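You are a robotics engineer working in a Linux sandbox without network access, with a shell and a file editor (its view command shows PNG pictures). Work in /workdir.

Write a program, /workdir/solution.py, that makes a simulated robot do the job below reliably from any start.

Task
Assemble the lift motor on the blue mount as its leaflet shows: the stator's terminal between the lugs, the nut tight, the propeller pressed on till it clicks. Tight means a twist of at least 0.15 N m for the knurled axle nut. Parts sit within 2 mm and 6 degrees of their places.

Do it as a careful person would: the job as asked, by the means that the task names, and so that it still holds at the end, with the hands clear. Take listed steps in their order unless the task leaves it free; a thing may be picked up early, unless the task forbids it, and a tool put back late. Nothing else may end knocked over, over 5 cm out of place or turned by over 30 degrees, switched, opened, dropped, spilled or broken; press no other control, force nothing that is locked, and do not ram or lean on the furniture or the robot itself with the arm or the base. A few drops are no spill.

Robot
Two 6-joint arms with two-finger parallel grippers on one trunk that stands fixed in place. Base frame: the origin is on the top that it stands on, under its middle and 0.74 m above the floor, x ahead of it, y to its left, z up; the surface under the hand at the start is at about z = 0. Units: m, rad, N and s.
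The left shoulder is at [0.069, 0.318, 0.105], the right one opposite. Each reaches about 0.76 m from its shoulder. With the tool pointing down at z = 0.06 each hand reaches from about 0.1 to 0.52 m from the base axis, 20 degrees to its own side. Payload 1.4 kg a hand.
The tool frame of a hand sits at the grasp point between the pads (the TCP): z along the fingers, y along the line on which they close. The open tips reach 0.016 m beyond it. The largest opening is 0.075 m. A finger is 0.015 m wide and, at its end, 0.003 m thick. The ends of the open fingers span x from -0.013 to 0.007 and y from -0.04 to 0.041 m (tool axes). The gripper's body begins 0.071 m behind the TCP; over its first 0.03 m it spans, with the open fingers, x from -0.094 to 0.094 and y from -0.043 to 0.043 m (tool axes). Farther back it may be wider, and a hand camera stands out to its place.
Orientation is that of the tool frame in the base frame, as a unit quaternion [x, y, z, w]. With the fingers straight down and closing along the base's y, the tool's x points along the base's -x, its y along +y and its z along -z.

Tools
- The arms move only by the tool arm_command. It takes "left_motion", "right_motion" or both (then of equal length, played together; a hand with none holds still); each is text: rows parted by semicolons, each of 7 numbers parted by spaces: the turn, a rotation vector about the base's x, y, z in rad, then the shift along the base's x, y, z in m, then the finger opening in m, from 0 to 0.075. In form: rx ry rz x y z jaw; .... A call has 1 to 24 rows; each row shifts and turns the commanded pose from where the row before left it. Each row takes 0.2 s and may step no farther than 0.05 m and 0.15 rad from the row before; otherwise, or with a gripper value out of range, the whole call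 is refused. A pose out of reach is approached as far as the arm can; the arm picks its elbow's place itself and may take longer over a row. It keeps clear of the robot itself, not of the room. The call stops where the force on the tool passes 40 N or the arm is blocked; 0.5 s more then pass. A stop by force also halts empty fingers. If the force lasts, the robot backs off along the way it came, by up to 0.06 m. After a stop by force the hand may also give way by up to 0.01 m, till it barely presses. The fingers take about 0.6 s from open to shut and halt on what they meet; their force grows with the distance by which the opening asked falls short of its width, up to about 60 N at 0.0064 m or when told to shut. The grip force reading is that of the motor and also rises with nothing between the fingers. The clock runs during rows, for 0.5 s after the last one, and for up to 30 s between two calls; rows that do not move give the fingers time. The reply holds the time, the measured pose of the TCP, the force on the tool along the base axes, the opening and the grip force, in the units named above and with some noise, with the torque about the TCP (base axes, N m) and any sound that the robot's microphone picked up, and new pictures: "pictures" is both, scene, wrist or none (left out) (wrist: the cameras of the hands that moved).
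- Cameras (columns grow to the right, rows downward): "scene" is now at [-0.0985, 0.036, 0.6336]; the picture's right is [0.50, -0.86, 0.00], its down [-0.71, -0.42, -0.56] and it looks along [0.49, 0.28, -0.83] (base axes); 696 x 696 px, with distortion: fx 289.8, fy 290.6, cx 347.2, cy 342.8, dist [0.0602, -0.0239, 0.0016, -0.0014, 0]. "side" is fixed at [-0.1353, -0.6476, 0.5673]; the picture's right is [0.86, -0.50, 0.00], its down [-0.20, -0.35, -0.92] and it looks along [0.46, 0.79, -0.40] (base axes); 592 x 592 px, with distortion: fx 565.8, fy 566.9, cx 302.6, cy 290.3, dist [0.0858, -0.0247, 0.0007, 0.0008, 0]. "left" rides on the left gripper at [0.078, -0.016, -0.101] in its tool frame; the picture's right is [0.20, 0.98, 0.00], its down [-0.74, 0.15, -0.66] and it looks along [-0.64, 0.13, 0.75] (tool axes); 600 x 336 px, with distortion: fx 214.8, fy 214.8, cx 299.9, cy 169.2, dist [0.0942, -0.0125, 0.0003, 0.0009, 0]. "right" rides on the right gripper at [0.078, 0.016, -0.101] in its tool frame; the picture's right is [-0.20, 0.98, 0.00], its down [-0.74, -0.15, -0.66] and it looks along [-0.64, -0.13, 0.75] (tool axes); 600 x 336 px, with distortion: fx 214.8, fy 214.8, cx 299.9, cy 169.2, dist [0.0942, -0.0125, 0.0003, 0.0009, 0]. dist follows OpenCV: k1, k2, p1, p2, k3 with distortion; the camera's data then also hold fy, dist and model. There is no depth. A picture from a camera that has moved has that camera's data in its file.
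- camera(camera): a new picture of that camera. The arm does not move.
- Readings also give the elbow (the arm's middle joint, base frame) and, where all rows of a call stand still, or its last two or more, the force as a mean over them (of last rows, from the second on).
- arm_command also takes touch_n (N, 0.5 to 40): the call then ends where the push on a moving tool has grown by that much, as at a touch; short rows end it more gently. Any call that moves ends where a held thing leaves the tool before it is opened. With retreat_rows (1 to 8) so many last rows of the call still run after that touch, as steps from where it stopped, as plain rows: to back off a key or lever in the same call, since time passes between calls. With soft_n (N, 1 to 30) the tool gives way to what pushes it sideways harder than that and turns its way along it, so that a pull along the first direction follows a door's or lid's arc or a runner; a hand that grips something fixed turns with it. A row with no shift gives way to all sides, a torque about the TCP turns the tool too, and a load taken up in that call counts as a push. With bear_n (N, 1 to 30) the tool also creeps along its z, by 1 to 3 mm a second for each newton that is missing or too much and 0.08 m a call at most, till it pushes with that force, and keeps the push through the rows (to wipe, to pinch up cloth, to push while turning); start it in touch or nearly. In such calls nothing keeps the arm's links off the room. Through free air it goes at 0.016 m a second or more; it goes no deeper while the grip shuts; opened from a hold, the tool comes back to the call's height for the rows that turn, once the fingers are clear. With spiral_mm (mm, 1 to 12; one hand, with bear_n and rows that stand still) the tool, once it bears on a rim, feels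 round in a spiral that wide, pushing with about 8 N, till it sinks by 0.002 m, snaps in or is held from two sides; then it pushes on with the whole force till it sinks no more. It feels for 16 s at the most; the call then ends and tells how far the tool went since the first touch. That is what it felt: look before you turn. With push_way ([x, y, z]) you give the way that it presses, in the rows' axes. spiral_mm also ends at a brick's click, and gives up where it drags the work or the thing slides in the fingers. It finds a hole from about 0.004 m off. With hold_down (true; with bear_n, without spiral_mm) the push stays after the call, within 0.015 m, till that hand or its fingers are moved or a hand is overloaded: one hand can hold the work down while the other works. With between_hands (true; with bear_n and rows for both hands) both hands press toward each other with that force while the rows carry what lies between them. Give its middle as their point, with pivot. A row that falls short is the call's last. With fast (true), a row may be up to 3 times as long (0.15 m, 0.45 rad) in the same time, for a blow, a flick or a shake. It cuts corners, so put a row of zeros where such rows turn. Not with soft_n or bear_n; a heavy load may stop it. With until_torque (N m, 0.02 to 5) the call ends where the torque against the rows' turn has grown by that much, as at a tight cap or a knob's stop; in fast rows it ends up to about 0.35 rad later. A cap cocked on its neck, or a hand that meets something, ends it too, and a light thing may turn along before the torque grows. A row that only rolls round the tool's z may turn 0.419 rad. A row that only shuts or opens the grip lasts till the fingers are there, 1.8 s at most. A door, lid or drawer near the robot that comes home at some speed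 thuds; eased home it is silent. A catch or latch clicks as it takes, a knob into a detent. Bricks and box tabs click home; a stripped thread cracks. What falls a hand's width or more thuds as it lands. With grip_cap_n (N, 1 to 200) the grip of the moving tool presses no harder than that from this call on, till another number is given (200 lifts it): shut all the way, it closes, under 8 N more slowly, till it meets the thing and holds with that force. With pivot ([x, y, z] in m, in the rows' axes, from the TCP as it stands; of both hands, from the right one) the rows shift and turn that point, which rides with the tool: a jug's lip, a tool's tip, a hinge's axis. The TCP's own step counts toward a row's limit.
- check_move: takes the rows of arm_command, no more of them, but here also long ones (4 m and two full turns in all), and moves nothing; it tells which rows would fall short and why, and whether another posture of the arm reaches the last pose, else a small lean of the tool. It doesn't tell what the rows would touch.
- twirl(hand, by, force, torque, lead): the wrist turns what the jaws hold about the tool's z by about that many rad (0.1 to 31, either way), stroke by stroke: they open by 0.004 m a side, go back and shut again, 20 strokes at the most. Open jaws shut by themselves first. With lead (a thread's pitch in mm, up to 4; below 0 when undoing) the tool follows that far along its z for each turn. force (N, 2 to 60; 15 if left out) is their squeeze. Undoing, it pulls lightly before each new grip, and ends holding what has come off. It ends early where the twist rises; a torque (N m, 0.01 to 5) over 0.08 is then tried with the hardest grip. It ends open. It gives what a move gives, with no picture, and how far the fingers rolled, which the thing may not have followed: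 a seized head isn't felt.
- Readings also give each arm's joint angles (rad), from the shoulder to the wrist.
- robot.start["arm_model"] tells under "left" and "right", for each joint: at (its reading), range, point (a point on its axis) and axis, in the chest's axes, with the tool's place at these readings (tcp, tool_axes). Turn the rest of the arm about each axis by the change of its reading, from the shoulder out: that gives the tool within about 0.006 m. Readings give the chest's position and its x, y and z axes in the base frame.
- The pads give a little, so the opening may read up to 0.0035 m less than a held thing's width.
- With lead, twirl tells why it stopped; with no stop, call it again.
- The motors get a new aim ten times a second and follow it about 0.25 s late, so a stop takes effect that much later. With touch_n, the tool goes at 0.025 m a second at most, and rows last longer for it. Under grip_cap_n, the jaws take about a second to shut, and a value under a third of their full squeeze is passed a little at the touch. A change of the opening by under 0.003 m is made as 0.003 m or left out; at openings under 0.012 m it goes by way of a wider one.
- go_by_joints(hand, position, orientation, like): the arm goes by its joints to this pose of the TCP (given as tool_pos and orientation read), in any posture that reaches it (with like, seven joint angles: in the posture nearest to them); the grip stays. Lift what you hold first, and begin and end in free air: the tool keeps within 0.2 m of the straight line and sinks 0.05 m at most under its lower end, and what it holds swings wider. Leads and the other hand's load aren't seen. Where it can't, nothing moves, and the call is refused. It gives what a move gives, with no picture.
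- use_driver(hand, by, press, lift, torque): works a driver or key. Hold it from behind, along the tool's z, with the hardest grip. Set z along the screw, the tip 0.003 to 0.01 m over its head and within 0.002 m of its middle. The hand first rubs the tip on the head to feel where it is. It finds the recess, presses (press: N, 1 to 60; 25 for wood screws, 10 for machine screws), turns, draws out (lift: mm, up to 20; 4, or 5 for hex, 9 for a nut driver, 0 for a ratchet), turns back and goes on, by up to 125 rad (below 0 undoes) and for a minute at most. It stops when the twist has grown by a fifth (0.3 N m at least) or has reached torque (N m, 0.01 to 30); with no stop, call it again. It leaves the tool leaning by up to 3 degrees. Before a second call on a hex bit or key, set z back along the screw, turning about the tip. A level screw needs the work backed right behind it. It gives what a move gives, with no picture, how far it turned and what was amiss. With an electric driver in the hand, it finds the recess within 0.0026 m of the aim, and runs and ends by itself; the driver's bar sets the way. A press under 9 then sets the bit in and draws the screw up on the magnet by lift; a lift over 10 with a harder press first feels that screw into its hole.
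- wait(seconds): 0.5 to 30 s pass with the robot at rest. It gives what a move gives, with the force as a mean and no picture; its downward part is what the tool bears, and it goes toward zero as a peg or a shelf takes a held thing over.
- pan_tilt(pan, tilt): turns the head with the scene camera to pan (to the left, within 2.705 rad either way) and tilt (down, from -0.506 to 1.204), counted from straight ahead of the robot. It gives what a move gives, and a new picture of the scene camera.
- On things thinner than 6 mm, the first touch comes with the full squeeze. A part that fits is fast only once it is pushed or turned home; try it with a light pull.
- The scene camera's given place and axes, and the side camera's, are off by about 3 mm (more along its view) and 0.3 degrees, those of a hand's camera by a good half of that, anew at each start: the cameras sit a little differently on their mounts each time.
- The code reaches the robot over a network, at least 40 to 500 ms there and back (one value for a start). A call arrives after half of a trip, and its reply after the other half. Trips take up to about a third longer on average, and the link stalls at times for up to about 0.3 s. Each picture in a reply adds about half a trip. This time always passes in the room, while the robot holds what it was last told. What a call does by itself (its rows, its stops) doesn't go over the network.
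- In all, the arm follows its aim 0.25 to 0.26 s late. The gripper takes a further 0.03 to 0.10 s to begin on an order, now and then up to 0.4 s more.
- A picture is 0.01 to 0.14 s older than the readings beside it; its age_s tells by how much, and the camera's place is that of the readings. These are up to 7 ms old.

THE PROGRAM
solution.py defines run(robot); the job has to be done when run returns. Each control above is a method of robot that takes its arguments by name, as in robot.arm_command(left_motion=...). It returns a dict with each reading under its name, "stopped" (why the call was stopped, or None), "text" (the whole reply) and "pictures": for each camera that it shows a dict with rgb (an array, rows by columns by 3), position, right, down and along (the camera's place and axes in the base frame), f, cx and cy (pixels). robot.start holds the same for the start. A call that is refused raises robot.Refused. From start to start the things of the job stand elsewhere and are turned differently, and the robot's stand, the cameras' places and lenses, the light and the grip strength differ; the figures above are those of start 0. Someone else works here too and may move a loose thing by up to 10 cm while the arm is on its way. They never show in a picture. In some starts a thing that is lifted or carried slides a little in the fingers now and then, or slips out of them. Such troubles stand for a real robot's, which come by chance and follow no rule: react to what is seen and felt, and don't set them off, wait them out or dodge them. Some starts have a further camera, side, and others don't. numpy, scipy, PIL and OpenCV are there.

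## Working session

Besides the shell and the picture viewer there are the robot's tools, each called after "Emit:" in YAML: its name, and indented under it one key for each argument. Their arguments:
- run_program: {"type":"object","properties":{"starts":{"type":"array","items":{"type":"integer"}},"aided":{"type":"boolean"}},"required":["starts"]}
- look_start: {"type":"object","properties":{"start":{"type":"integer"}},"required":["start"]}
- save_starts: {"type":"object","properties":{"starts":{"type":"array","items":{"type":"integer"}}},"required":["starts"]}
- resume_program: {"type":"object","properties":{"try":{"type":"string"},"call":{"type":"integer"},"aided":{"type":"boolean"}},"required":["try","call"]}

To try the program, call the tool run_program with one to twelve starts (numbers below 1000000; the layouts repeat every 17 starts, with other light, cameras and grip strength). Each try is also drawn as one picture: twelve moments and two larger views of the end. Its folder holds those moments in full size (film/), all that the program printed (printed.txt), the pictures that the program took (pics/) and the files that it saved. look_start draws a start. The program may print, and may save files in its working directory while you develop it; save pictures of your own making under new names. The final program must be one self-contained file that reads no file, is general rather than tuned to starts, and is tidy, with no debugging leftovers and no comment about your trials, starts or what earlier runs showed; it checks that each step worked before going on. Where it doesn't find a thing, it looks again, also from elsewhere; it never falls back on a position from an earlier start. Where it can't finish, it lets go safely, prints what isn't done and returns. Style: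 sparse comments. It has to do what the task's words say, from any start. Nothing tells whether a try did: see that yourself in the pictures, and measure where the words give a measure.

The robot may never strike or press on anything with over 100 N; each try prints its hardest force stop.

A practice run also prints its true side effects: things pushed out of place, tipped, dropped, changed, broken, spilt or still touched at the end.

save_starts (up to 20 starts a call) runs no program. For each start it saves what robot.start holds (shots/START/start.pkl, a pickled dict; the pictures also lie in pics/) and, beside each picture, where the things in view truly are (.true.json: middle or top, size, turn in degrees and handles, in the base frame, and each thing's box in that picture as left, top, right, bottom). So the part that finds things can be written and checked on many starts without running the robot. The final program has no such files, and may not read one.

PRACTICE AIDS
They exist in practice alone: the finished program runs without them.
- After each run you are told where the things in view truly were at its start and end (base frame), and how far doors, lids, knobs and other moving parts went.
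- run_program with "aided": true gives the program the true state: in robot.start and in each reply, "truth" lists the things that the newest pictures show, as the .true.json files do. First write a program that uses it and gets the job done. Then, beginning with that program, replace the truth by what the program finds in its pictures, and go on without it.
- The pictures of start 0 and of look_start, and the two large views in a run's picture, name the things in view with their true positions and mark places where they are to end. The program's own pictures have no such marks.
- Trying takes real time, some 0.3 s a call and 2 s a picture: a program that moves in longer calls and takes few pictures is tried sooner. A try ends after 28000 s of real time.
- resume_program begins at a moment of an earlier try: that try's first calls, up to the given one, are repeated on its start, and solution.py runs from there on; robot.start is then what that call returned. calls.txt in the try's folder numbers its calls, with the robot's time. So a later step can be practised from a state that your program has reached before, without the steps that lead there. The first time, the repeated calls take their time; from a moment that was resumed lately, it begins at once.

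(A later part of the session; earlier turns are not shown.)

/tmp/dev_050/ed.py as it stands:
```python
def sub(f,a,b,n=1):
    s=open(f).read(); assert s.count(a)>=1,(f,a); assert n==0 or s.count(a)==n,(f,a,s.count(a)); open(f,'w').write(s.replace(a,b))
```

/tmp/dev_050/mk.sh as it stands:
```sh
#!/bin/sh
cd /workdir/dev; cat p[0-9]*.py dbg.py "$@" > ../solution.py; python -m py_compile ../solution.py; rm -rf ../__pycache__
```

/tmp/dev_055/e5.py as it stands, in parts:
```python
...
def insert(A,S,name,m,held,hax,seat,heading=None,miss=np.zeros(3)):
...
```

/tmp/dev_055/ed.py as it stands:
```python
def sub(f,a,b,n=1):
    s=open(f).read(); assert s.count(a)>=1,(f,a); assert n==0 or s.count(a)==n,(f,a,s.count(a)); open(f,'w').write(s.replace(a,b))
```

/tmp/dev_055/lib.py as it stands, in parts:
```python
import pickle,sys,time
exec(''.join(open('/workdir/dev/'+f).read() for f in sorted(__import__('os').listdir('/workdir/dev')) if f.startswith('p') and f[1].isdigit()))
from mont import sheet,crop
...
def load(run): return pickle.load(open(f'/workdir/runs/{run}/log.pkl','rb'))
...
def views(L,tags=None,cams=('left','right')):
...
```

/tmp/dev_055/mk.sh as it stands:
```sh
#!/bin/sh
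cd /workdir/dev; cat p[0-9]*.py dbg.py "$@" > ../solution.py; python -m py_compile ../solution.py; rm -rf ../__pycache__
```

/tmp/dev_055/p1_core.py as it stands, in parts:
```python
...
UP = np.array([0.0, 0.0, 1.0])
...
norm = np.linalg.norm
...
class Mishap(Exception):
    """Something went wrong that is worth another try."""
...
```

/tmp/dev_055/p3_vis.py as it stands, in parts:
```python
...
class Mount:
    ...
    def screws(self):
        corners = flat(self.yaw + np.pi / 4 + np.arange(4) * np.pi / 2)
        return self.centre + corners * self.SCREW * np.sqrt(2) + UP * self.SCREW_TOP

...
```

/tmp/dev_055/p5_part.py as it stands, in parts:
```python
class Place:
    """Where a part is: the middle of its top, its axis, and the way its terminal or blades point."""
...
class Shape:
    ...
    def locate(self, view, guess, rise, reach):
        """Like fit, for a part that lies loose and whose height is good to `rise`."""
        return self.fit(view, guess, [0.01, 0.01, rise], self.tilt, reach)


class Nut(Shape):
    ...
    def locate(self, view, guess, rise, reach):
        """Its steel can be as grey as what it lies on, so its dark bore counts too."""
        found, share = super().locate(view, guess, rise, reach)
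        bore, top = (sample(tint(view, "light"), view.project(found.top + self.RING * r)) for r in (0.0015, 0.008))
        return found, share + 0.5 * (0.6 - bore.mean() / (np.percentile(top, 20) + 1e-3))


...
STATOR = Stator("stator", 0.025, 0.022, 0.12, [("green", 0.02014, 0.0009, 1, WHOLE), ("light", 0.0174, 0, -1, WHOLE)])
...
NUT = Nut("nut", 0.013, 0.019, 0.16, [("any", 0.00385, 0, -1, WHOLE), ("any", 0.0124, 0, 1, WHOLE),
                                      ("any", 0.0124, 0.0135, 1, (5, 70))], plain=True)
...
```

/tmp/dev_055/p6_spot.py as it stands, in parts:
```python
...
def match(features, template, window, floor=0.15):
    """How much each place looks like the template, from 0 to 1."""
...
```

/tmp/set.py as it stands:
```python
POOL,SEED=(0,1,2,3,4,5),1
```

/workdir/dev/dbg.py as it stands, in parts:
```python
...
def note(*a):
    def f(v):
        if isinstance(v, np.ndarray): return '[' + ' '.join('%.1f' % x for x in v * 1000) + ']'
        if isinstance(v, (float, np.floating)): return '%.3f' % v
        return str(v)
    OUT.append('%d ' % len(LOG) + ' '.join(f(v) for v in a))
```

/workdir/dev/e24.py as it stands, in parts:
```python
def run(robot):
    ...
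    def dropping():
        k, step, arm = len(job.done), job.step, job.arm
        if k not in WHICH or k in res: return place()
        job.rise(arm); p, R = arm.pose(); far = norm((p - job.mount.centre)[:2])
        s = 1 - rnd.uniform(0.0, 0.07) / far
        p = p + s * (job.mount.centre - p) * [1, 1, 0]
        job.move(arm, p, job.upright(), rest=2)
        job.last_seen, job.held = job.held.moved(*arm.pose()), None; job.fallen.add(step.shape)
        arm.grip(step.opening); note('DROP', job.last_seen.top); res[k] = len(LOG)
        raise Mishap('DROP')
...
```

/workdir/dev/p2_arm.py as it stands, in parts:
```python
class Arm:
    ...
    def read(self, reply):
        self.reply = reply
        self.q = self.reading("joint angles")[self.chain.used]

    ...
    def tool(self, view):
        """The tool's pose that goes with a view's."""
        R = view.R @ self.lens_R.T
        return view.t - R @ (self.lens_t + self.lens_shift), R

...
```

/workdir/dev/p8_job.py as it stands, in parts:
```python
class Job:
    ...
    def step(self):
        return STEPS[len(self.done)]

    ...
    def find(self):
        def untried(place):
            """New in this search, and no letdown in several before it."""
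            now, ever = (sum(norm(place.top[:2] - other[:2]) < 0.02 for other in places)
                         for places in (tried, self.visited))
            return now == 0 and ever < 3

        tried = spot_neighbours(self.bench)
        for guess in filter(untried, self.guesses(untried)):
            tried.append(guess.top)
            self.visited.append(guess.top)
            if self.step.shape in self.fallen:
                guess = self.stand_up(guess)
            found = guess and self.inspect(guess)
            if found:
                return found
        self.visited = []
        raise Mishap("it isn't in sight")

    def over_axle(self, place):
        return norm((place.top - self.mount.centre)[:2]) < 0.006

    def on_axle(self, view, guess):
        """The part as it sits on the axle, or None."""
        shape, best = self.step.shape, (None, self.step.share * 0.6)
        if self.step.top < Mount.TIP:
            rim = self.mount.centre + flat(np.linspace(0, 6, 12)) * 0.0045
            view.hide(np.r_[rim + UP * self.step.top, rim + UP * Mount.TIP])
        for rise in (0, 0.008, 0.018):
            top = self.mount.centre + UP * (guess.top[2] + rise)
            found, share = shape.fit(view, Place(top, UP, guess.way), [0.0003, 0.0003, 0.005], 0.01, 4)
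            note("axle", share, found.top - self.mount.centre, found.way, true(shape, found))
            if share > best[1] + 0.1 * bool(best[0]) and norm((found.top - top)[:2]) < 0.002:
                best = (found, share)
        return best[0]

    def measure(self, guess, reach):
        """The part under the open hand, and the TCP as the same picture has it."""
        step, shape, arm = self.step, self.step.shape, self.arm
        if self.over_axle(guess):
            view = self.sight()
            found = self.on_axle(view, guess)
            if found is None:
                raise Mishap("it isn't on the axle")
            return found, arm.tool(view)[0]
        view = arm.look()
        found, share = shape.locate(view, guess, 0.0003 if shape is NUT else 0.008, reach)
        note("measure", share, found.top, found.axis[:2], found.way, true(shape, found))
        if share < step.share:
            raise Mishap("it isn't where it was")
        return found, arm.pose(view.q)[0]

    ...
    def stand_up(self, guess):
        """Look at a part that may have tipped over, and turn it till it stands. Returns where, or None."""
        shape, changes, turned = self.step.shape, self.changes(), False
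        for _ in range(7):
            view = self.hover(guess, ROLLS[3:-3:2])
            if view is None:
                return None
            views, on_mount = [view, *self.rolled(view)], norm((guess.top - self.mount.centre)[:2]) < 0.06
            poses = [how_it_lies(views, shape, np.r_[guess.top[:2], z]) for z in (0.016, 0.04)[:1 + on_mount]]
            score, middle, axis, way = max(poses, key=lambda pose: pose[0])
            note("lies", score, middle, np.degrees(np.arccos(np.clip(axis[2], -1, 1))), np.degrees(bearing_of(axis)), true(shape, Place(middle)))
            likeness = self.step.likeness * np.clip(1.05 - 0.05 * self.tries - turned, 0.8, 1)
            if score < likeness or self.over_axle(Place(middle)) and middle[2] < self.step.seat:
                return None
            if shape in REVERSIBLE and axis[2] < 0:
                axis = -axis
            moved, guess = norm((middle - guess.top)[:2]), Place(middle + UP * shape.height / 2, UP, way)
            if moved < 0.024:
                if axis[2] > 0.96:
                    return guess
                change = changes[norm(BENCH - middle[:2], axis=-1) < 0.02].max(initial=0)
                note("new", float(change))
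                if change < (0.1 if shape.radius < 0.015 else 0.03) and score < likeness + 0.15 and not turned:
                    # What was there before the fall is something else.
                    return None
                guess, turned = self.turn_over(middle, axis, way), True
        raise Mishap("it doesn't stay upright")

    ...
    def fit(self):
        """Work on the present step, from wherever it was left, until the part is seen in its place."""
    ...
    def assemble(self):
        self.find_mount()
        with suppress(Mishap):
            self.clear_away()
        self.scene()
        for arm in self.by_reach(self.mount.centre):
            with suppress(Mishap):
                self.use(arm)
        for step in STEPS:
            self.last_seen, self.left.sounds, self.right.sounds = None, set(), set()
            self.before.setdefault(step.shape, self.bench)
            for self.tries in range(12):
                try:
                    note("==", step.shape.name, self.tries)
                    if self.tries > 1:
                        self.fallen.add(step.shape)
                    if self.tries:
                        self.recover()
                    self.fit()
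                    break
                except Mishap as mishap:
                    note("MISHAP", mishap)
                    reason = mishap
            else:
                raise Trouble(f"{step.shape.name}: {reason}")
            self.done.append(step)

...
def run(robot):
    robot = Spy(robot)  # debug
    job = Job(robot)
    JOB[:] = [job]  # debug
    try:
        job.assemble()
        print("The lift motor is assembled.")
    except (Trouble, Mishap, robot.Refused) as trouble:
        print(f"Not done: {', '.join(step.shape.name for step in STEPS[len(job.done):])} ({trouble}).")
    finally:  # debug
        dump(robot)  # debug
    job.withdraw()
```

```bash
cd /workdir/runs; awk '$1>=164 && $1<=210' 058_start3/notes.txt | cut -c1-170 | head -40; awk '$1>=404 && $1<=415' 058_start3/notes.txt | cut -c1-170; cat ../dev/p5_part.py; python - <<'EOF'
import glob,re
import numpy as np
S={}
for f in glob.glob('/workdir/runs/04[5-9]*/notes.txt')+glob.glob('/workdir/runs/05[017]*/notes.txt')+glob.glob('/workdir/runs/03[3-9]*/notes.txt'):
    L=open(f).read().split('\n'); name=None; last=[]; idx=0; n=0
    for l in L+['0 == end 0']:
        if ' == ' in l:
            if l.endswith(' 0'):
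                if name and last: S.setdefault((n,name),[]).append(max(last[-3:],key=lambda x:x[0])[1])
                n+=1
            name=l.split()[2]; last=[]
        if re.match(r'\d+ axle',l): last.append((float(l.split()[2]),float(l.split()[5][:-1])))
for k,v in S.items(): print(k,len(v),np.percentile(v,[0,1,5,25,50,75,99,100]).round(1))
EOF
```

```text
164 lies 0.662 [392.6 -26.0 10.0] 7.448 0.000 T(391 -19 z-1-30 t7 y-126.0)
166 inspect 1 0.651 [394.6 -24.7 21.7] [-805.0 593.3 3.3] T(391 -19 z-1-30 t7 y-126.0)
166 plan right 1.502 0.150 0.771 1.239
169 measure 0.481 [392.7 -24.7 22.3] [4.5 -5.4] [-803.9 594.8 6.8] T(391 -19 z-1-30 t7 y-126.0)
169  miss [-2.5 1.3 5.8]
171 measure 0.349 [392.5 -23.4 23.1] [5.9 -8.0] [-812.9 582.4 9.5] T(391 -19 z-1-30 t7 y-126.0)
171 MISHAP it isn't where it was
171 == stator 2
181 lies 0.665 [394.7 -24.6 8.0] 0.000 0.000 T(391 -19 z-1-30 t7 y-126.0)
183 inspect 1 0.708 [394.9 -24.1 20.6] [-805.8 592.2 3.4] T(391 -19 z-1-30 t7 y-126.0)
183 plan right 2.235 0.150 0.771 1.239
186 measure 0.509 [392.7 -23.9 22.3] [3.8 -5.9] [-813.1 582.1 6.5] T(391 -19 z-1-30 t7 y-126.0)
186  miss [-2.9 2.0 4.9]
188 measure 0.509 [392.6 -24.5 23.7] [5.6 -9.1] [-810.6 585.6 9.8] T(391 -19 z-1-30 t7 y-126.0)
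188  miss [0.2 0.4 -1.2]
190 measure 0.330 [392.1 -25.8 23.4] [7.6 -12.1] [-804.9 593.2 13.3] T(391 -19 z-1-30 t7 y-126.0)
190 MISHAP it isn't where it was
190 == stator 3
200 lies 0.696 [394.0 -23.9 8.0] 10.534 -45.000 T(391 -19 z-1-30 t7 y-126.0)
202 inspect 1 0.651 [396.9 -23.6 18.2] [-816.4 577.5 3.6] T(391 -19 z-1-30 t7 y-126.0)
202 plan right 2.245 0.150 0.791 1.239
205 measure 0.415 [392.7 -24.1 22.4] [3.9 -5.4] [-811.3 584.6 6.4] T(391 -19 z-1-30 t7 y-126.0)
205  miss [-2.8 1.7 11.4]
207 measure 0.462 [392.7 -24.7 23.4] [5.3 -8.8] [-807.9 589.2 9.5] T(391 -19 z-1-30 t7 y-126.0)
207  miss [1.5 2.6 0.3]
209 measure 0.321 [392.4 -25.2 22.5] [7.4 -11.5] [-807.9 589.1 12.8] T(391 -19 z-1-30 t7 y-126.0)
209 MISHAP it isn't where it was
209 == stator 4
404 lies 0.657 [393.9 -24.1 8.0] 0.000 0.000 T(391 -19 z-1-30 t7 y-126.0)
406 inspect 1 0.604 [397.8 -25.5 18.6] [-805.6 592.5 3.4] T(391 -19 z-1-30 t7 y-126.0)
406 plan right 2.934 0.030 1.301 1.762
409 measure 0.557 [393.4 -25.2 24.1] [3.9 -5.5] [-817.4 576.1 6.3] T(391 -19 z-1-30 t7 y-126.0)
409  miss [-3.4 0.7 8.5]
411 measure 0.594 [393.8 -26.4 25.9] [5.9 -8.8] [-814.0 580.8 9.9] T(391 -19 z-1-30 t7 y-126.0)
411  miss [-1.3 -3.5 -2.0]
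413 measure 0.491 [394.3 -28.2 24.8] [8.5 -11.5] [-816.5 577.2 13.6] T(391 -19 z-1-30 t7 y-126.0)
413  miss [-0.1 -1.5 0.4]
414 grip 0.049
415  held 0.419 [1.3 -0.0 2.4] [-11.4 -1.0] 0.774 [0.6 -0.5 4.1] SLID


class Place:
    """Where a part is: the middle of its top, its axis, and the way its terminal or blades point."""

    def __init__(self, top, axis=UP, way=None):
        self.top, self.axis, self.way = top, axis, way

    def moved(self, p, R):
        return Place(p + R @ self.top, R @ self.axis, None if self.way is None else R @ self.way)

    def within(self, p, R):
        return self.moved(-R.T @ p, R.T)


def around(axis, angles):
    """Directions square to a nearly upright axis, by their bearings."""
    return flat(angles) @ tilted(axis).T


class Shape:
    """A turned part, known by the circles on which a colour ends.

    A circle is (colour, radius, depth below the top, +1 if the colour lies inside it or -1,
    and the arc that shows, in degrees from the side that faces the camera).
    tilt: how far it may lean where it lies. plain: its outline is too weak to tell its distance.
    """

    def __init__(self, name, radius, height, contrast, circles, tilt=0.01, plain=False):
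        self.name, self.radius, self.height, self.contrast, self.circles = name, radius, height, contrast, circles
        self.tilt, self.plain = tilt, plain

    def edges(self, eye, top, axis):
        near = np.cross(np.cross(axis, eye - top), axis)
        near /= norm(near)
        for colour, radius, depth, sign, (first, last) in self.circles:
            angles = np.radians(np.linspace(first, last, max(3, int((last - first) * (radius + 0.004) * 7))))
            angles = np.r_[angles, -angles]
            ways = np.outer(np.cos(angles), near) + np.outer(np.sin(angles), np.cross(axis, near))
            yield colour, ways * radius - axis * depth, np.cross(axis, ways), ways * sign

    def align(self, view, top, axis, reach):
        """The place, across the line of sight, where the circles match best."""
        shifts = np.stack(np.meshgrid(*[np.arange(-reach, reach + 1)] * 2), -1).reshape(-1, 1, 2)
        score, count = 0, 0
        for colour, points, tangents, outwards in self.edges(view.t, top, axis):
            uv, across = normals(view, top + points[::2], tangents[::2], outwards[::2])
            fall = contrast(tint(view, colour), uv - 1.5 * across + shifts, uv + 1.5 * across + shifts)
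            score, count = score + np.arcsinh(fall / self.contrast).sum(1), count + len(uv)
        ray = view.rays(view.project(top) + shifts[score.argmax()])[0]
        return view.t + ray * ((top - view.t) @ axis) / (ray @ axis)

    def direction(self, view, top, axis, guess):
        return None

    def fit(self, view, guess, spread, tilt, reach):
        """The part's place and the share of its circles seen, from a guess good to `spread` and `tilt`."""
        top, axis = guess.top, guess.axis
        sides = np.linalg.svd(axis[None])[2][1:]
        scale = np.linalg.cholesky(spread) if np.ndim(spread) == 2 else np.diag(spread)
        x = np.r_[np.linalg.solve(scale, self.align(view, top, axis, reach) - top), 0, 0, 0]
        for reach in (3, 2, 1.5):
            turn, rows, count = rot(x[3:5] @ sides), [], 0
            for colour, points, tangents, outwards in self.edges(view.t, top + scale @ x[:3], turn @ axis):
                uv, across = normals(view, top + scale @ x[:3] + points, tangents, outwards)
                found, fall = seek_edges(tint(view, colour), uv, across, reach)
                shown = view.shows(uv)
                rows.append(np.c_[points @ turn, found, across][shown & (fall > self.contrast / 2)])
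                count += shown.sum()
            rows = np.concatenate(rows)

            def residuals(x):
                uv = view.project(top + scale @ x[:3] + rows[:, :3] @ rot(x[3:5] @ sides).T)
                return ((uv - rows[:, 3:5]) * rows[:, 5:]).sum(1) + x[5]

            x, _, r = refine(residuals, x, np.zeros(6), [1, 1, 1, tilt, tilt, 0.2], reach / 2.5)
        view.debug = (rows, r, x)
        top, axis = top + scale @ x[:3], rot(x[3:5] @ sides) @ axis
        angle = self.direction(view, top, axis, None if guess.way is None else bearing_of(tilted(axis).T @ guess.way))
        place = Place(top, axis, None if angle is None else around(axis, angle))
        return place, (np.abs(r) < 0.6).sum() / max(count, 12)

    def locate(self, view, guess, rise, reach):
        """Like fit, for a part that lies loose and whose height is good to `rise`."""
        return self.fit(view, guess, [0.01, 0.01, rise], self.tilt, reach)


class Nut(Shape):
    RING = flat(np.linspace(0, 6, 12))

    def fit(self, view, guess, spread, tilt, reach):
        """The bell's hub has much the same outline, but a red rim."""
        found, share = super().fit(view, guess, spread, tilt, reach)
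        rim = view.project(found.top + self.RING * 0.0105)
        return found, share * np.mean(sample(tint(view, "red") - 0.5 * tint(view, "light"), rim) < 0.05)

    def locate(self, view, guess, rise, reach):
        """Its steel can be as grey as what it lies on, so its dark bore counts too."""
        found, share = super().locate(view, guess, rise, reach)
        bore, top = (sample(tint(view, "light"), view.project(found.top + self.RING * r)) for r in (0.0015, 0.008))
        return found, share + 0.5 * (0.6 - bore.mean() / (np.percentile(top, 20) + 1e-3))


class Stator(Shape):
    ANGLES = np.radians(np.arange(0, 360, 2))

    def terminal(self, view, top, axis):
        """Roughly which way the terminal points, or None if it doesn't show."""
        points = around(axis, self.ANGLES)[:, None] * np.linspace(0.031, 0.038, 4)[:, None] - axis * 0.020
        sight = view.t - top - points
        rises = np.linspace(0, 0.020, 6)[:, None, None, None]
        passes = norm(np.cross(points + sight * rises / (sight @ axis)[..., None], axis), axis=-1).min(0)
        uv = view.project(top + points)
        orange = sample(tint(view, "brass"), uv) > 0.2
        share = (orange & (passes > 0.027) & view.shows(uv)).mean(1)
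        window = uniform_filter1d(share, 11, mode="wrap")
        if window.max() < 0.4:
            return None
        offsets = wrap(self.ANGLES - self.ANGLES[window.argmax()])
        return self.ANGLES[window.argmax()] + np.average(offsets, weights=share * (np.abs(offsets) < 0.3))

    def direction(self, view, top, axis, guess):
        """The bearing of the tooth that carries the terminal."""
        seen = self.terminal(view, top, axis)
        guess = guess if seen is None else seen
        if guess is None:
            return None
        points = around(axis, self.ANGLES)[:, None] * np.array([[0.022], [0.0232]]) - axis * 0.0018
        copper = sample(tint(view, "red"), view.project(top + points)).mean(1)
        copper -= uniform_filter1d(copper, 15, mode="wrap")
        facing = np.maximum(np.cos(self.ANGLES - bearing_of(view.t - top)), 0) ** 2
        return guess + wrap(np.angle((copper * facing) @ np.exp(12j * self.ANGLES)) / 12 - guess, np.pi / 6)


class Propeller(Shape):
    """Known by the dark outline of its spinner."""
    DEPTHS = np.r_[0.022 * np.linspace(0.1, 1, 30) ** 2, np.linspace(0.024, 0.034, 6)]
    RADII = 0.0186 * (1 - (1 - np.minimum(DEPTHS / 0.022, 1)) ** 2) ** 0.6
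    PROFILE = np.array([RADII, DEPTHS, np.arctan(np.gradient(RADII, DEPTHS))])

    def edges(self, eye, top, axis):
        yield from super().edges(eye, top, axis)
        near = np.cross(np.cross(axis, eye - top), axis)
        radius, depth, slope = self.PROFILE
        cosine = (radius - np.tan(slope) * ((eye - top) @ axis + depth)) / norm(near)
        keep = np.tile(np.abs(cosine) < 1, 2)
        angles = np.outer([1, -1], np.arccos(np.clip(cosine, -1, 1))).ravel()[keep, None]
        radius, depth, slope = np.tile(self.PROFILE, 2)[:, keep, None]
        ways = (np.cos(angles) * near + np.sin(angles) * np.cross(axis, near)) / norm(near)
        points, outwards = ways * radius - axis * depth, ways * np.cos(slope) + axis * np.sin(slope)
        yield "dark", points, np.cross(outwards, top + points - eye), outwards

    def direction(self, view, top, axis, guess):
        """The bearing of the blades."""
        angles = guess + np.radians(np.arange(-30, 30.1, 0.5))
        along, across = np.meshgrid(np.outer([1, -1], np.linspace(0.045, 0.125, 12)), np.linspace(-1, 1, 9))
        across = across * np.interp(np.abs(along), [0.045, 0.07, 0.13], [0.017, 0.018, 0.008])
        points = (around(axis, angles)[:, None] * along.reshape(-1, 1)
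                  + around(axis, angles + np.pi / 2)[:, None] * across.reshape(-1, 1))
        uv = view.project(top - axis * 0.028 + points)
        shown = view.shows(uv)
        dark = (shown * sample(tint(view, "dark"), uv)).sum(1) - 0.9 * 10
        dark /= shown.sum(1) + 10
        if np.ptp(dark) < 0.1:
            return guess
        return np.average(angles, weights=np.maximum(dark - dark.max() + 0.2 * np.ptp(dark), 0))


WHOLE = (5, 175)
BEARING = Shape("bearing", 0.011, 0.007, 0.12, [("red", 0.00928, 0, 1, WHOLE), ("red", 0.00583, 0.00018, -1, WHOLE)])
SPACER = Shape("spacer", 0.007, 0.010, 0.10, [("brass", 0.00665, 0, 1, (95, 175)), ("brass", 0.0064, 0.01, 1, (5, 80)),
                                              ("brass", 0.00645, 0.005, 1, (84, 90))], plain=True)
STATOR = Stator("stator", 0.025, 0.022, 0.12, [("green", 0.02014, 0.0009, 1, WHOLE), ("light", 0.0174, 0, -1, WHOLE)])
BELL = Shape("bell", 0.029, 0.028, 0.12, [("red", 0.02926, 0.005, 1, (100, 175)), ("red", 0.02914, 0.0089, 1, (5, 75)),
                                          ("red", 0.0089, 0, -1, WHOLE)], tilt=0.12)
NUT = Nut("nut", 0.013, 0.019, 0.16, [("any", 0.00385, 0, -1, WHOLE), ("any", 0.0124, 0, 1, WHOLE),
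                                      ("any", 0.0124, 0.0135, 1, (5, 70))], plain=True)
PROPELLER = Propeller("propeller", 0.019, 0.040, 0.14, [("dark", 0.0187, 0.040, 1, (5, 75))])
(1, 'bearing') 106 [41.3 41.3 41.5 41.9 42.2 42.4 42.9 43. ]
(2, 'spacer') 106 [50.5 50.8 51.2 52.  52.4 52.8 54.3 58.1]
(3, 'bearing') 105 [58.1 58.1 58.3 58.7 58.9 59.2 59.8 60.3]
(4, 'stator') 104 [51.5 51.6 51.8 52.1 52.5 52.8 53.3 53.8]
(5, 'bell') 104 [62.  62.1 62.2 62.7 63.  63.3 64.9 73.2]
(6, 'nut') 102 [78.5 78.6 78.7 79.1 79.4 79.9 81.  81.4]
(7, 'propeller') 101 [ 96.1  96.4  96.7  98.3  99.   99.4 104.1 104.7]
```

```bash
cd /workdir/dev; cat > /tmp/ed1.py <<'EOF'
import sys; sys.path.insert(0,'/workdir/dev')
from ed import sub
sub('p8_job.py','''            if share > best[1] + 0.1 * bool(best[0]) and norm((found.top - top)[:2]) < 0.002:
''','''            possible = norm((found.top - top)[:2]) < 0.002 and found.top[2] > self.step.top - 0.0045
            if possible and share > best[1] + 0.1 * bool(best[0]):
''')
sub('p8_job.py','''            if found is None:
                raise Mishap("it isn't on the axle")
            return found, arm.tool(view)[0]
''','''            if found:
                return found, arm.tool(view)[0]
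            if shape is not STATOR:
                raise Mishap("it isn't on the axle")
''')
sub('p8_job.py','''        note("measure", share''','''        if share < step.share + 0.15 and shape is STATOR and shape in self.fallen:
            # It may lean on something.
            found, share = shape.fit(view, found, [0.01, 0.01, 0.008], 0.15, reach)
        note("measure", share''')
sub('p8_job.py','''            if score < likeness or self.over_axle(Place(middle)) and middle[2] < self.step.seat:
                return None
''','''            screw = shape is NUT and norm((self.mount.screws() - middle)[:, :2], axis=1).min() < 0.012
            if score < likeness or screw or self.over_axle(Place(middle)) and middle[2] < self.step.seat:
                return None
''')
EOF
python /tmp/ed1.py; grep -n "def screws" -A5 p3_vis.py; cat > /tmp/v.py <<'EOF'
import sys; sys.path.insert(0,'/workdir/dev')
from lib import *
L=load('058_start3'); arms,V=views(L,['stator:measure'])
for v in V:
    if v.i<160: continue
    g=Place(np.array([.3927,-.0245,.023]),UP,np.array([-.81,.585,0]))
    f,s=STATOR.locate(v,g,.008,8); f2,s2=STATOR.fit(v,f,[.01,.01,.008],.15,8)
    print(v.i,round(s,2),f.top,round(s2,2),f2.top,f2.axis)
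EOF
python /tmp/v.py
```

```text
90:    def screws(self):
91-        corners = flat(self.yaw + np.pi / 4 + np.arange(4) * np.pi / 2)
92-        return self.centre + corners * self.SCREW * np.sqrt(2) + UP * self.SCREW_TOP
93-
94-    def align(self, view, reach):
95-        """Turn the view so that the plate's outline lies roughly on the blue area."""
169 0.48 [ 0.393 -0.025  0.023] 0.98 [ 0.393 -0.025  0.022] [ 0.073 -0.085  0.994]
171 0.34 [ 0.393 -0.024  0.024] 0.92 [ 0.393 -0.024  0.024] [ 0.078 -0.093  0.993]
186 0.49 [ 0.393 -0.025  0.023] 0.95 [ 0.394 -0.025  0.022] [ 0.076 -0.088  0.993]
188 0.51 [ 0.393 -0.024  0.022] 0.96 [ 0.393 -0.025  0.023] [ 0.071 -0.093  0.993]
190 0.4 [ 0.393 -0.024  0.022] 0.84 [ 0.393 -0.025  0.022] [ 0.072 -0.092  0.993]
205 0.42 [ 0.393 -0.025  0.023] 0.93 [ 0.393 -0.025  0.023] [ 0.074 -0.087  0.993]
207 0.47 [ 0.393 -0.025  0.023] 0.94 [ 0.394 -0.025  0.023] [ 0.071 -0.091  0.993]
209 0.31 [ 0.393 -0.025  0.022] 0.92 [ 0.393 -0.025  0.022] [ 0.077 -0.093  0.993]
261 0.42 [ 0.395 -0.026  0.019] 0.92 [ 0.395 -0.027  0.021] [ 0.077 -0.087  0.993]
263 0.31 [ 0.393 -0.026  0.021] 0.88 [ 0.393 -0.026  0.022] [ 0.081 -0.093  0.992]
265 0.29 [ 0.394 -0.026  0.021] 0.87 [ 0.393 -0.025  0.022] [ 0.078 -0.098  0.992]
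334 0.48 [ 0.394 -0.025  0.023] 0.94 [ 0.394 -0.025  0.022] [ 0.089 -0.093  0.992]
336 0.46 [ 0.394 -0.026  0.025] 0.93 [ 0.394 -0.025  0.024] [ 0.071 -0.093  0.993]
338 0.43 [ 0.395 -0.027  0.021] 0.9 [ 0.395 -0.026  0.022] [ 0.079 -0.095  0.992]
409 0.56 [ 0.394 -0.026  0.024] 0.94 [ 0.394 -0.025  0.023] [ 0.075 -0.096  0.992]
411 0.56 [ 0.394 -0.026  0.026] 0.98 [ 0.394 -0.026  0.024] [ 0.08  -0.095  0.992]
413 0.52 [ 0.395 -0.027  0.024] 0.85 [ 0.395 -0.027  0.023] [ 0.075 -0.088  0.993]
```

```bash
cd /workdir/dev; sed -i 's/if share < step.share + 0.15 and shape is STATOR and shape in self.fallen:/if shape is STATOR and shape in self.fallen:/' p8_job.py; printf 'POOL,SEED=(3,),2\n' > /tmp/set.py; sed -i 's/rnd.uniform(0.0, 0.07)/rnd.uniform(*RANGE)/' e24.py; echo "RANGE=(0.003,0.03)" >> /tmp/set.py; ./mk.sh e24.py /tmp/set.py
```

```text
(no output)
```

Emit:
run_program:
  starts: [1,2,3,5]
  aided: true

```text
start 1: the program ran to its end; ended at 252 s after 171 calls; force stops 0; side effects: none; picture: runs/059_start1/film.png
truly, at the start (base frame, m): ball bearing middle [0.235, -0.082, 0.022], turned 69.0 degrees; ball bearing middle [0.292, -0.103, 0.022], turned 69.0 degrees; brass bearing spacer middle [0.216, -0.134, 0.023], turned 69.0 degrees; copper-wound stator middle [0.28, -0.181, 0.019], turned -111.0 degrees; rotor bell middle [0.434, -0.067, 0.014], turned -126.0 degrees; knurled axle nut middle [0.363, -0.202, 0.018], turned -50.0 degrees; spinner propeller middle [0.348, 0.217, 0.02], turned 49.0 degrees; red motor arm middle [0.374, -0.37, 0.039], turned 90.0 degrees; white motor arm middle [0.43, -0.37, 0.039], turned 90.0 degrees; white motor arm middle [0.318, -0.37, 0.039], turned 90.0 degrees; arm board middle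 [0.397, -0.37, 0.009], turned -90.0 degrees; top plate middle [0.512, -0.37, 0.023], turned 0.0 degrees; red motor arm middle [0.262, -0.37, 0.039], turned 90.0 degrees; motor parts board middle [0.304, -0.156, 0.012], turned -111.0 degrees; lift motor leaflet middle [0.612, 0.005, 0.133], turned -92.0 degrees; quadcopter hub plate middle [0.375, -0.67, 0.024], turned -90.0 degrees
truly, at the end (base frame, m): ball bearing middle [0.367, 0.05, 0.056], turned 65.0 degrees; ball bearing middle [0.367, 0.05, 0.039], turned 79.0 degrees; brass bearing spacer middle [0.367, 0.05, 0.047], turned 72.0 degrees; copper-wound stator middle [0.359, 0.05, 0.041], turned -91.0 degrees; rotor bell middle [0.434, -0.067, 0.014], turned -126.0 degrees; knurled axle nut middle [0.363, -0.201, 0.018], turned -51.0 degrees; spinner propeller middle [0.348, 0.217, 0.02], turned 49.0 degrees; white motor arm middle [0.318, -0.37, 0.039], turned 90.0 degrees; red motor arm middle [0.374, -0.37, 0.039], turned 90.0 degrees; red motor arm middle [0.262, -0.37, 0.039], turned 90.0 degrees; white motor arm middle [0.43, -0.37, 0.039], turned 90.0 degrees; arm board middle [0.397, -0.37, 0.009], turned -90.0 degrees; top plate middle [0.512, -0.37, 0.023], turned 0.0 degrees; motor parts board middle [0.304, -0.156, 0.012], turned -111.0 degrees; quadcopter hub plate middle [0.375, -0.67, 0.024], turned -90.0 degrees; red signal plug middle [-0.088, 0.311, 0.007], turned 0.0 degrees
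FAILED STOP, RECOVERED
[('stat', 53)]

start 2: the program ran to its end; ended at 218 s after 171 calls; force stops 0; side effects: none; picture: runs/059_start2/film.png
truly, at the start (base frame, m): ball bearing middle [0.206, 0.204, 0.022], turned 62.0 degrees; ball bearing middle [0.259, 0.176, 0.022], turned 62.0 degrees; brass bearing spacer middle [0.181, 0.156, 0.023], turned 62.0 degrees; copper-wound stator middle [0.248, 0.108, 0.019], turned 60.0 degrees; rotor bell middle [0.113, 0.04, 0.014], turned -107.0 degrees; knurled axle nut middle [0.352, 0.089, 0.018], turned -149.0 degrees; spinner propeller middle [0.318, 0.389, 0.02], turned 54.0 degrees; lift motor leaflet middle [0.579, 0.343, 0.133], turned -88.0 degrees; quadcopter hub plate middle [0.325, -0.42, 0.024], turned -90.0 degrees; white motor arm middle [0.38, -0.12, 0.039], turned 90.0 degrees; arm board middle [0.347, -0.12, 0.009], turned -90.0 degrees; top plate middle [0.462, -0.12, 0.023], turned 0.0 degrees; red motor arm middle [0.324, -0.12, 0.039], turned 90.0 degrees; quadcopter leaflet middle [0.596, -0.42, 0.133], turned -90.0 degrees; white motor arm middle [0.268, -0.12, 0.039], turned 90.0 degrees; motor parts board middle [0.265, 0.123, 0.012], turned -118.0 degrees
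truly, at the end (base frame, m): ball bearing middle [0.317, 0.3, 0.056], turned 45.0 degrees; ball bearing middle [0.317, 0.3, 0.039], turned 86.0 degrees; brass bearing spacer middle [0.317, 0.3, 0.047], turned 111.0 degrees; copper-wound stator middle [0.309, 0.3, 0.041], turned -90.0 degrees; rotor bell middle [0.113, 0.04, 0.014], turned -107.0 degrees; knurled axle nut middle [0.352, 0.089, 0.018], turned -149.0 degrees; spinner propeller middle [0.318, 0.389, 0.02], turned 54.0 degrees; quadcopter hub plate middle [0.325, -0.42, 0.024], turned -90.0 degrees; quadcopter leaflet middle [0.596, -0.42, 0.133], turned -90.0 degrees; arm board middle [0.347, -0.12, 0.009], turned -90.0 degrees; red motor arm middle [0.324, -0.12, 0.039], turned 90.0 degrees; white motor arm middle [0.268, -0.12, 0.039], turned 90.0 degrees; white motor arm middle [0.38, -0.12, 0.039], turned 90.0 degrees; red motor arm middle [0.212, -0.12, 0.039], turned 90.0 degrees; flight controller middle [0.412, -0.665, 0.016], turned -90.0 degrees; top plate middle [0.462, -0.12, 0.023], turned 0.0 degrees
FAILED STOP, RECOVERED
[('stat', 70)]

start 3: the program ran to its end; ended at 366 s after 231 calls; force stops 0; side effects: none; picture: runs/059_start3/film.png
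truly, at the start (base frame, m): ball bearing middle [0.307, -0.085, 0.022], turned 93.0 degrees; ball bearing middle [0.367, -0.083, 0.022], turned 93.0 degrees; brass bearing spacer middle [0.31, -0.14, 0.023], turned 93.0 degrees; copper-wound stator middle [0.388, -0.159, 0.019], turned -87.0 degrees; rotor bell middle [0.194, -0.111, 0.014], turned -178.0 degrees; knurled axle nut middle [0.486, -0.167, 0.018], turned 93.0 degrees; spinner propeller middle [0.241, 0.139, 0.02], turned -66.0 degrees; red motor arm middle [0.374, -0.37, 0.039], turned 90.0 degrees; white motor arm middle [0.43, -0.37, 0.039], turned 90.0 degrees; white motor arm middle [0.318, -0.37, 0.039], turned 90.0 degrees; arm board middle [0.397, -0.37, 0.009], turned -90.0 degrees; top plate middle [0.512, -0.37, 0.023], turned 0.0 degrees; red motor arm middle [0.262, -0.37, 0.039], turned 90.0 degrees; motor parts board middle [0.399, -0.126, 0.012], turned -87.0 degrees; lift motor leaflet middle [0.64, 0.013, 0.133], turned -91.0 degrees; quadcopter hub plate middle [0.375, -0.67, 0.024], turned -90.0 degrees
truly, at the end (base frame, m): ball bearing middle [0.367, 0.05, 0.056], turned 99.0 degrees; ball bearing middle [0.367, 0.05, 0.039], turned 105.0 degrees; brass bearing spacer middle [0.367, 0.05, 0.047], turned 111.0 degrees; copper-wound stator middle [0.358, 0.05, 0.041], turned -90.0 degrees; rotor bell middle [0.194, -0.111, 0.014], turned -178.0 degrees; knurled axle nut middle [0.486, -0.167, 0.018], turned 93.0 degrees; spinner propeller middle [0.241, 0.139, 0.02], turned -66.0 degrees; white motor arm middle [0.318, -0.37, 0.039], turned 90.0 degrees; red motor arm middle [0.374, -0.37, 0.039], turned 90.0 degrees; red motor arm middle [0.262, -0.37, 0.039], turned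 90.0 degrees; white motor arm middle [0.43, -0.37, 0.039], turned 90.0 degrees; arm board middle [0.397, -0.37, 0.009], turned -90.0 degrees; top plate middle [0.512, -0.37, 0.023], turned 0.0 degrees; quadcopter hub plate middle [0.375, -0.67, 0.024], turned -90.0 degrees; motor parts board middle [0.399, -0.126, 0.012], turned -87.0 degrees; red signal plug middle [-0.088, 0.311, 0.007], turned 0.0 degrees
FAILED STOP, RECOVERED
[('stat', 88)]

start 5: the program ran to its end; ended at 547 s after 278 calls; force stops 0; side effects: none; picture: runs/059_start5/film.png
truly, at the start (base frame, m): ball bearing middle [0.13, 0.178, 0.022], turned 75.0 degrees; ball bearing middle [0.188, 0.163, 0.022], turned 75.0 degrees; brass bearing spacer middle [0.116, 0.125, 0.023], turned 75.0 degrees; copper-wound stator middle [0.174, 0.083, 0.019], turned 160.0 degrees; rotor bell middle [0.322, 0.175, 0.019], turned 40.0 degrees; knurled axle nut middle [0.301, 0.056, 0.018], turned -24.0 degrees; spinner propeller middle [0.269, 0.403, 0.02], turned -119.0 degrees; lift motor leaflet middle [0.527, 0.217, 0.133], turned -91.0 degrees; quadcopter leaflet middle [0.546, -0.42, 0.133], turned -90.0 degrees; top plate middle [0.412, -0.12, 0.023], turned 0.0 degrees; quadcopter hub plate middle [0.275, -0.42, 0.024], turned -90.0 degrees; white motor arm middle [0.33, -0.12, 0.039], turned 90.0 degrees; arm board middle [0.297, -0.12, 0.009], turned -90.0 degrees; red motor arm middle [0.274, -0.12, 0.039], turned 90.0 degrees; white motor arm middle [0.218, -0.12, 0.039], turned 90.0 degrees; motor parts board middle [0.205, 0.111, 0.012], turned -105.0 degrees
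truly, at the end (base frame, m): ball bearing middle [0.267, 0.3, 0.039], turned 78.0 degrees; ball bearing middle [0.267, 0.3, 0.056], turned 121.0 degrees; brass bearing spacer middle [0.267, 0.3, 0.047], turned 112.0 degrees; copper-wound stator middle [0.259, 0.3, 0.041], turned -90.0 degrees; rotor bell middle [0.322, 0.175, 0.019], turned 40.0 degrees; knurled axle nut middle [0.301, 0.055, 0.018], turned -24.0 degrees; spinner propeller middle [0.267, 0.489, 0.02], turned -126.0 degrees; quadcopter hub plate middle [0.275, -0.42, 0.024], turned -90.0 degrees; quadcopter leaflet middle [0.546, -0.42, 0.133], turned -90.0 degrees; arm board middle [0.297, -0.12, 0.009], turned -90.0 degrees; white motor arm middle [0.33, -0.12, 0.039], turned 90.0 degrees; flight controller middle [0.362, -0.665, 0.016], turned -90.0 degrees; red motor arm middle [0.274, -0.12, 0.039], turned 90.0 degrees; clip-in battery middle [0.422, -0.662, 0.021], turned -90.0 degrees; white motor arm middle [0.218, -0.12, 0.039], turned 90.0 degrees; top plate middle [0.412, -0.12, 0.023], turned 0.0 degrees
FAILED STOP, RECOVERED
[('stat', 179)]
```

```bash
cd /workdir/dev; cat > /tmp/ed1.py <<'EOF'
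import sys; sys.path.insert(0,'/workdir/dev')
from ed import sub
sub('p8_job.py','''                except Mishap as mishap:
''','''                except (Mishap, np.linalg.LinAlgError, self.robot.Refused) as mishap:
''')
sub('p8_job.py','''    except (Trouble, Mishap, robot.Refused) as trouble:
''','''    except Exception as trouble:
        import traceback; traceback.print_exc()  # debug
''')
EOF
python /tmp/ed1.py; ./mk.sh; cp -r /workdir/dev /tmp/dev_060
```

```text
(no output)
```

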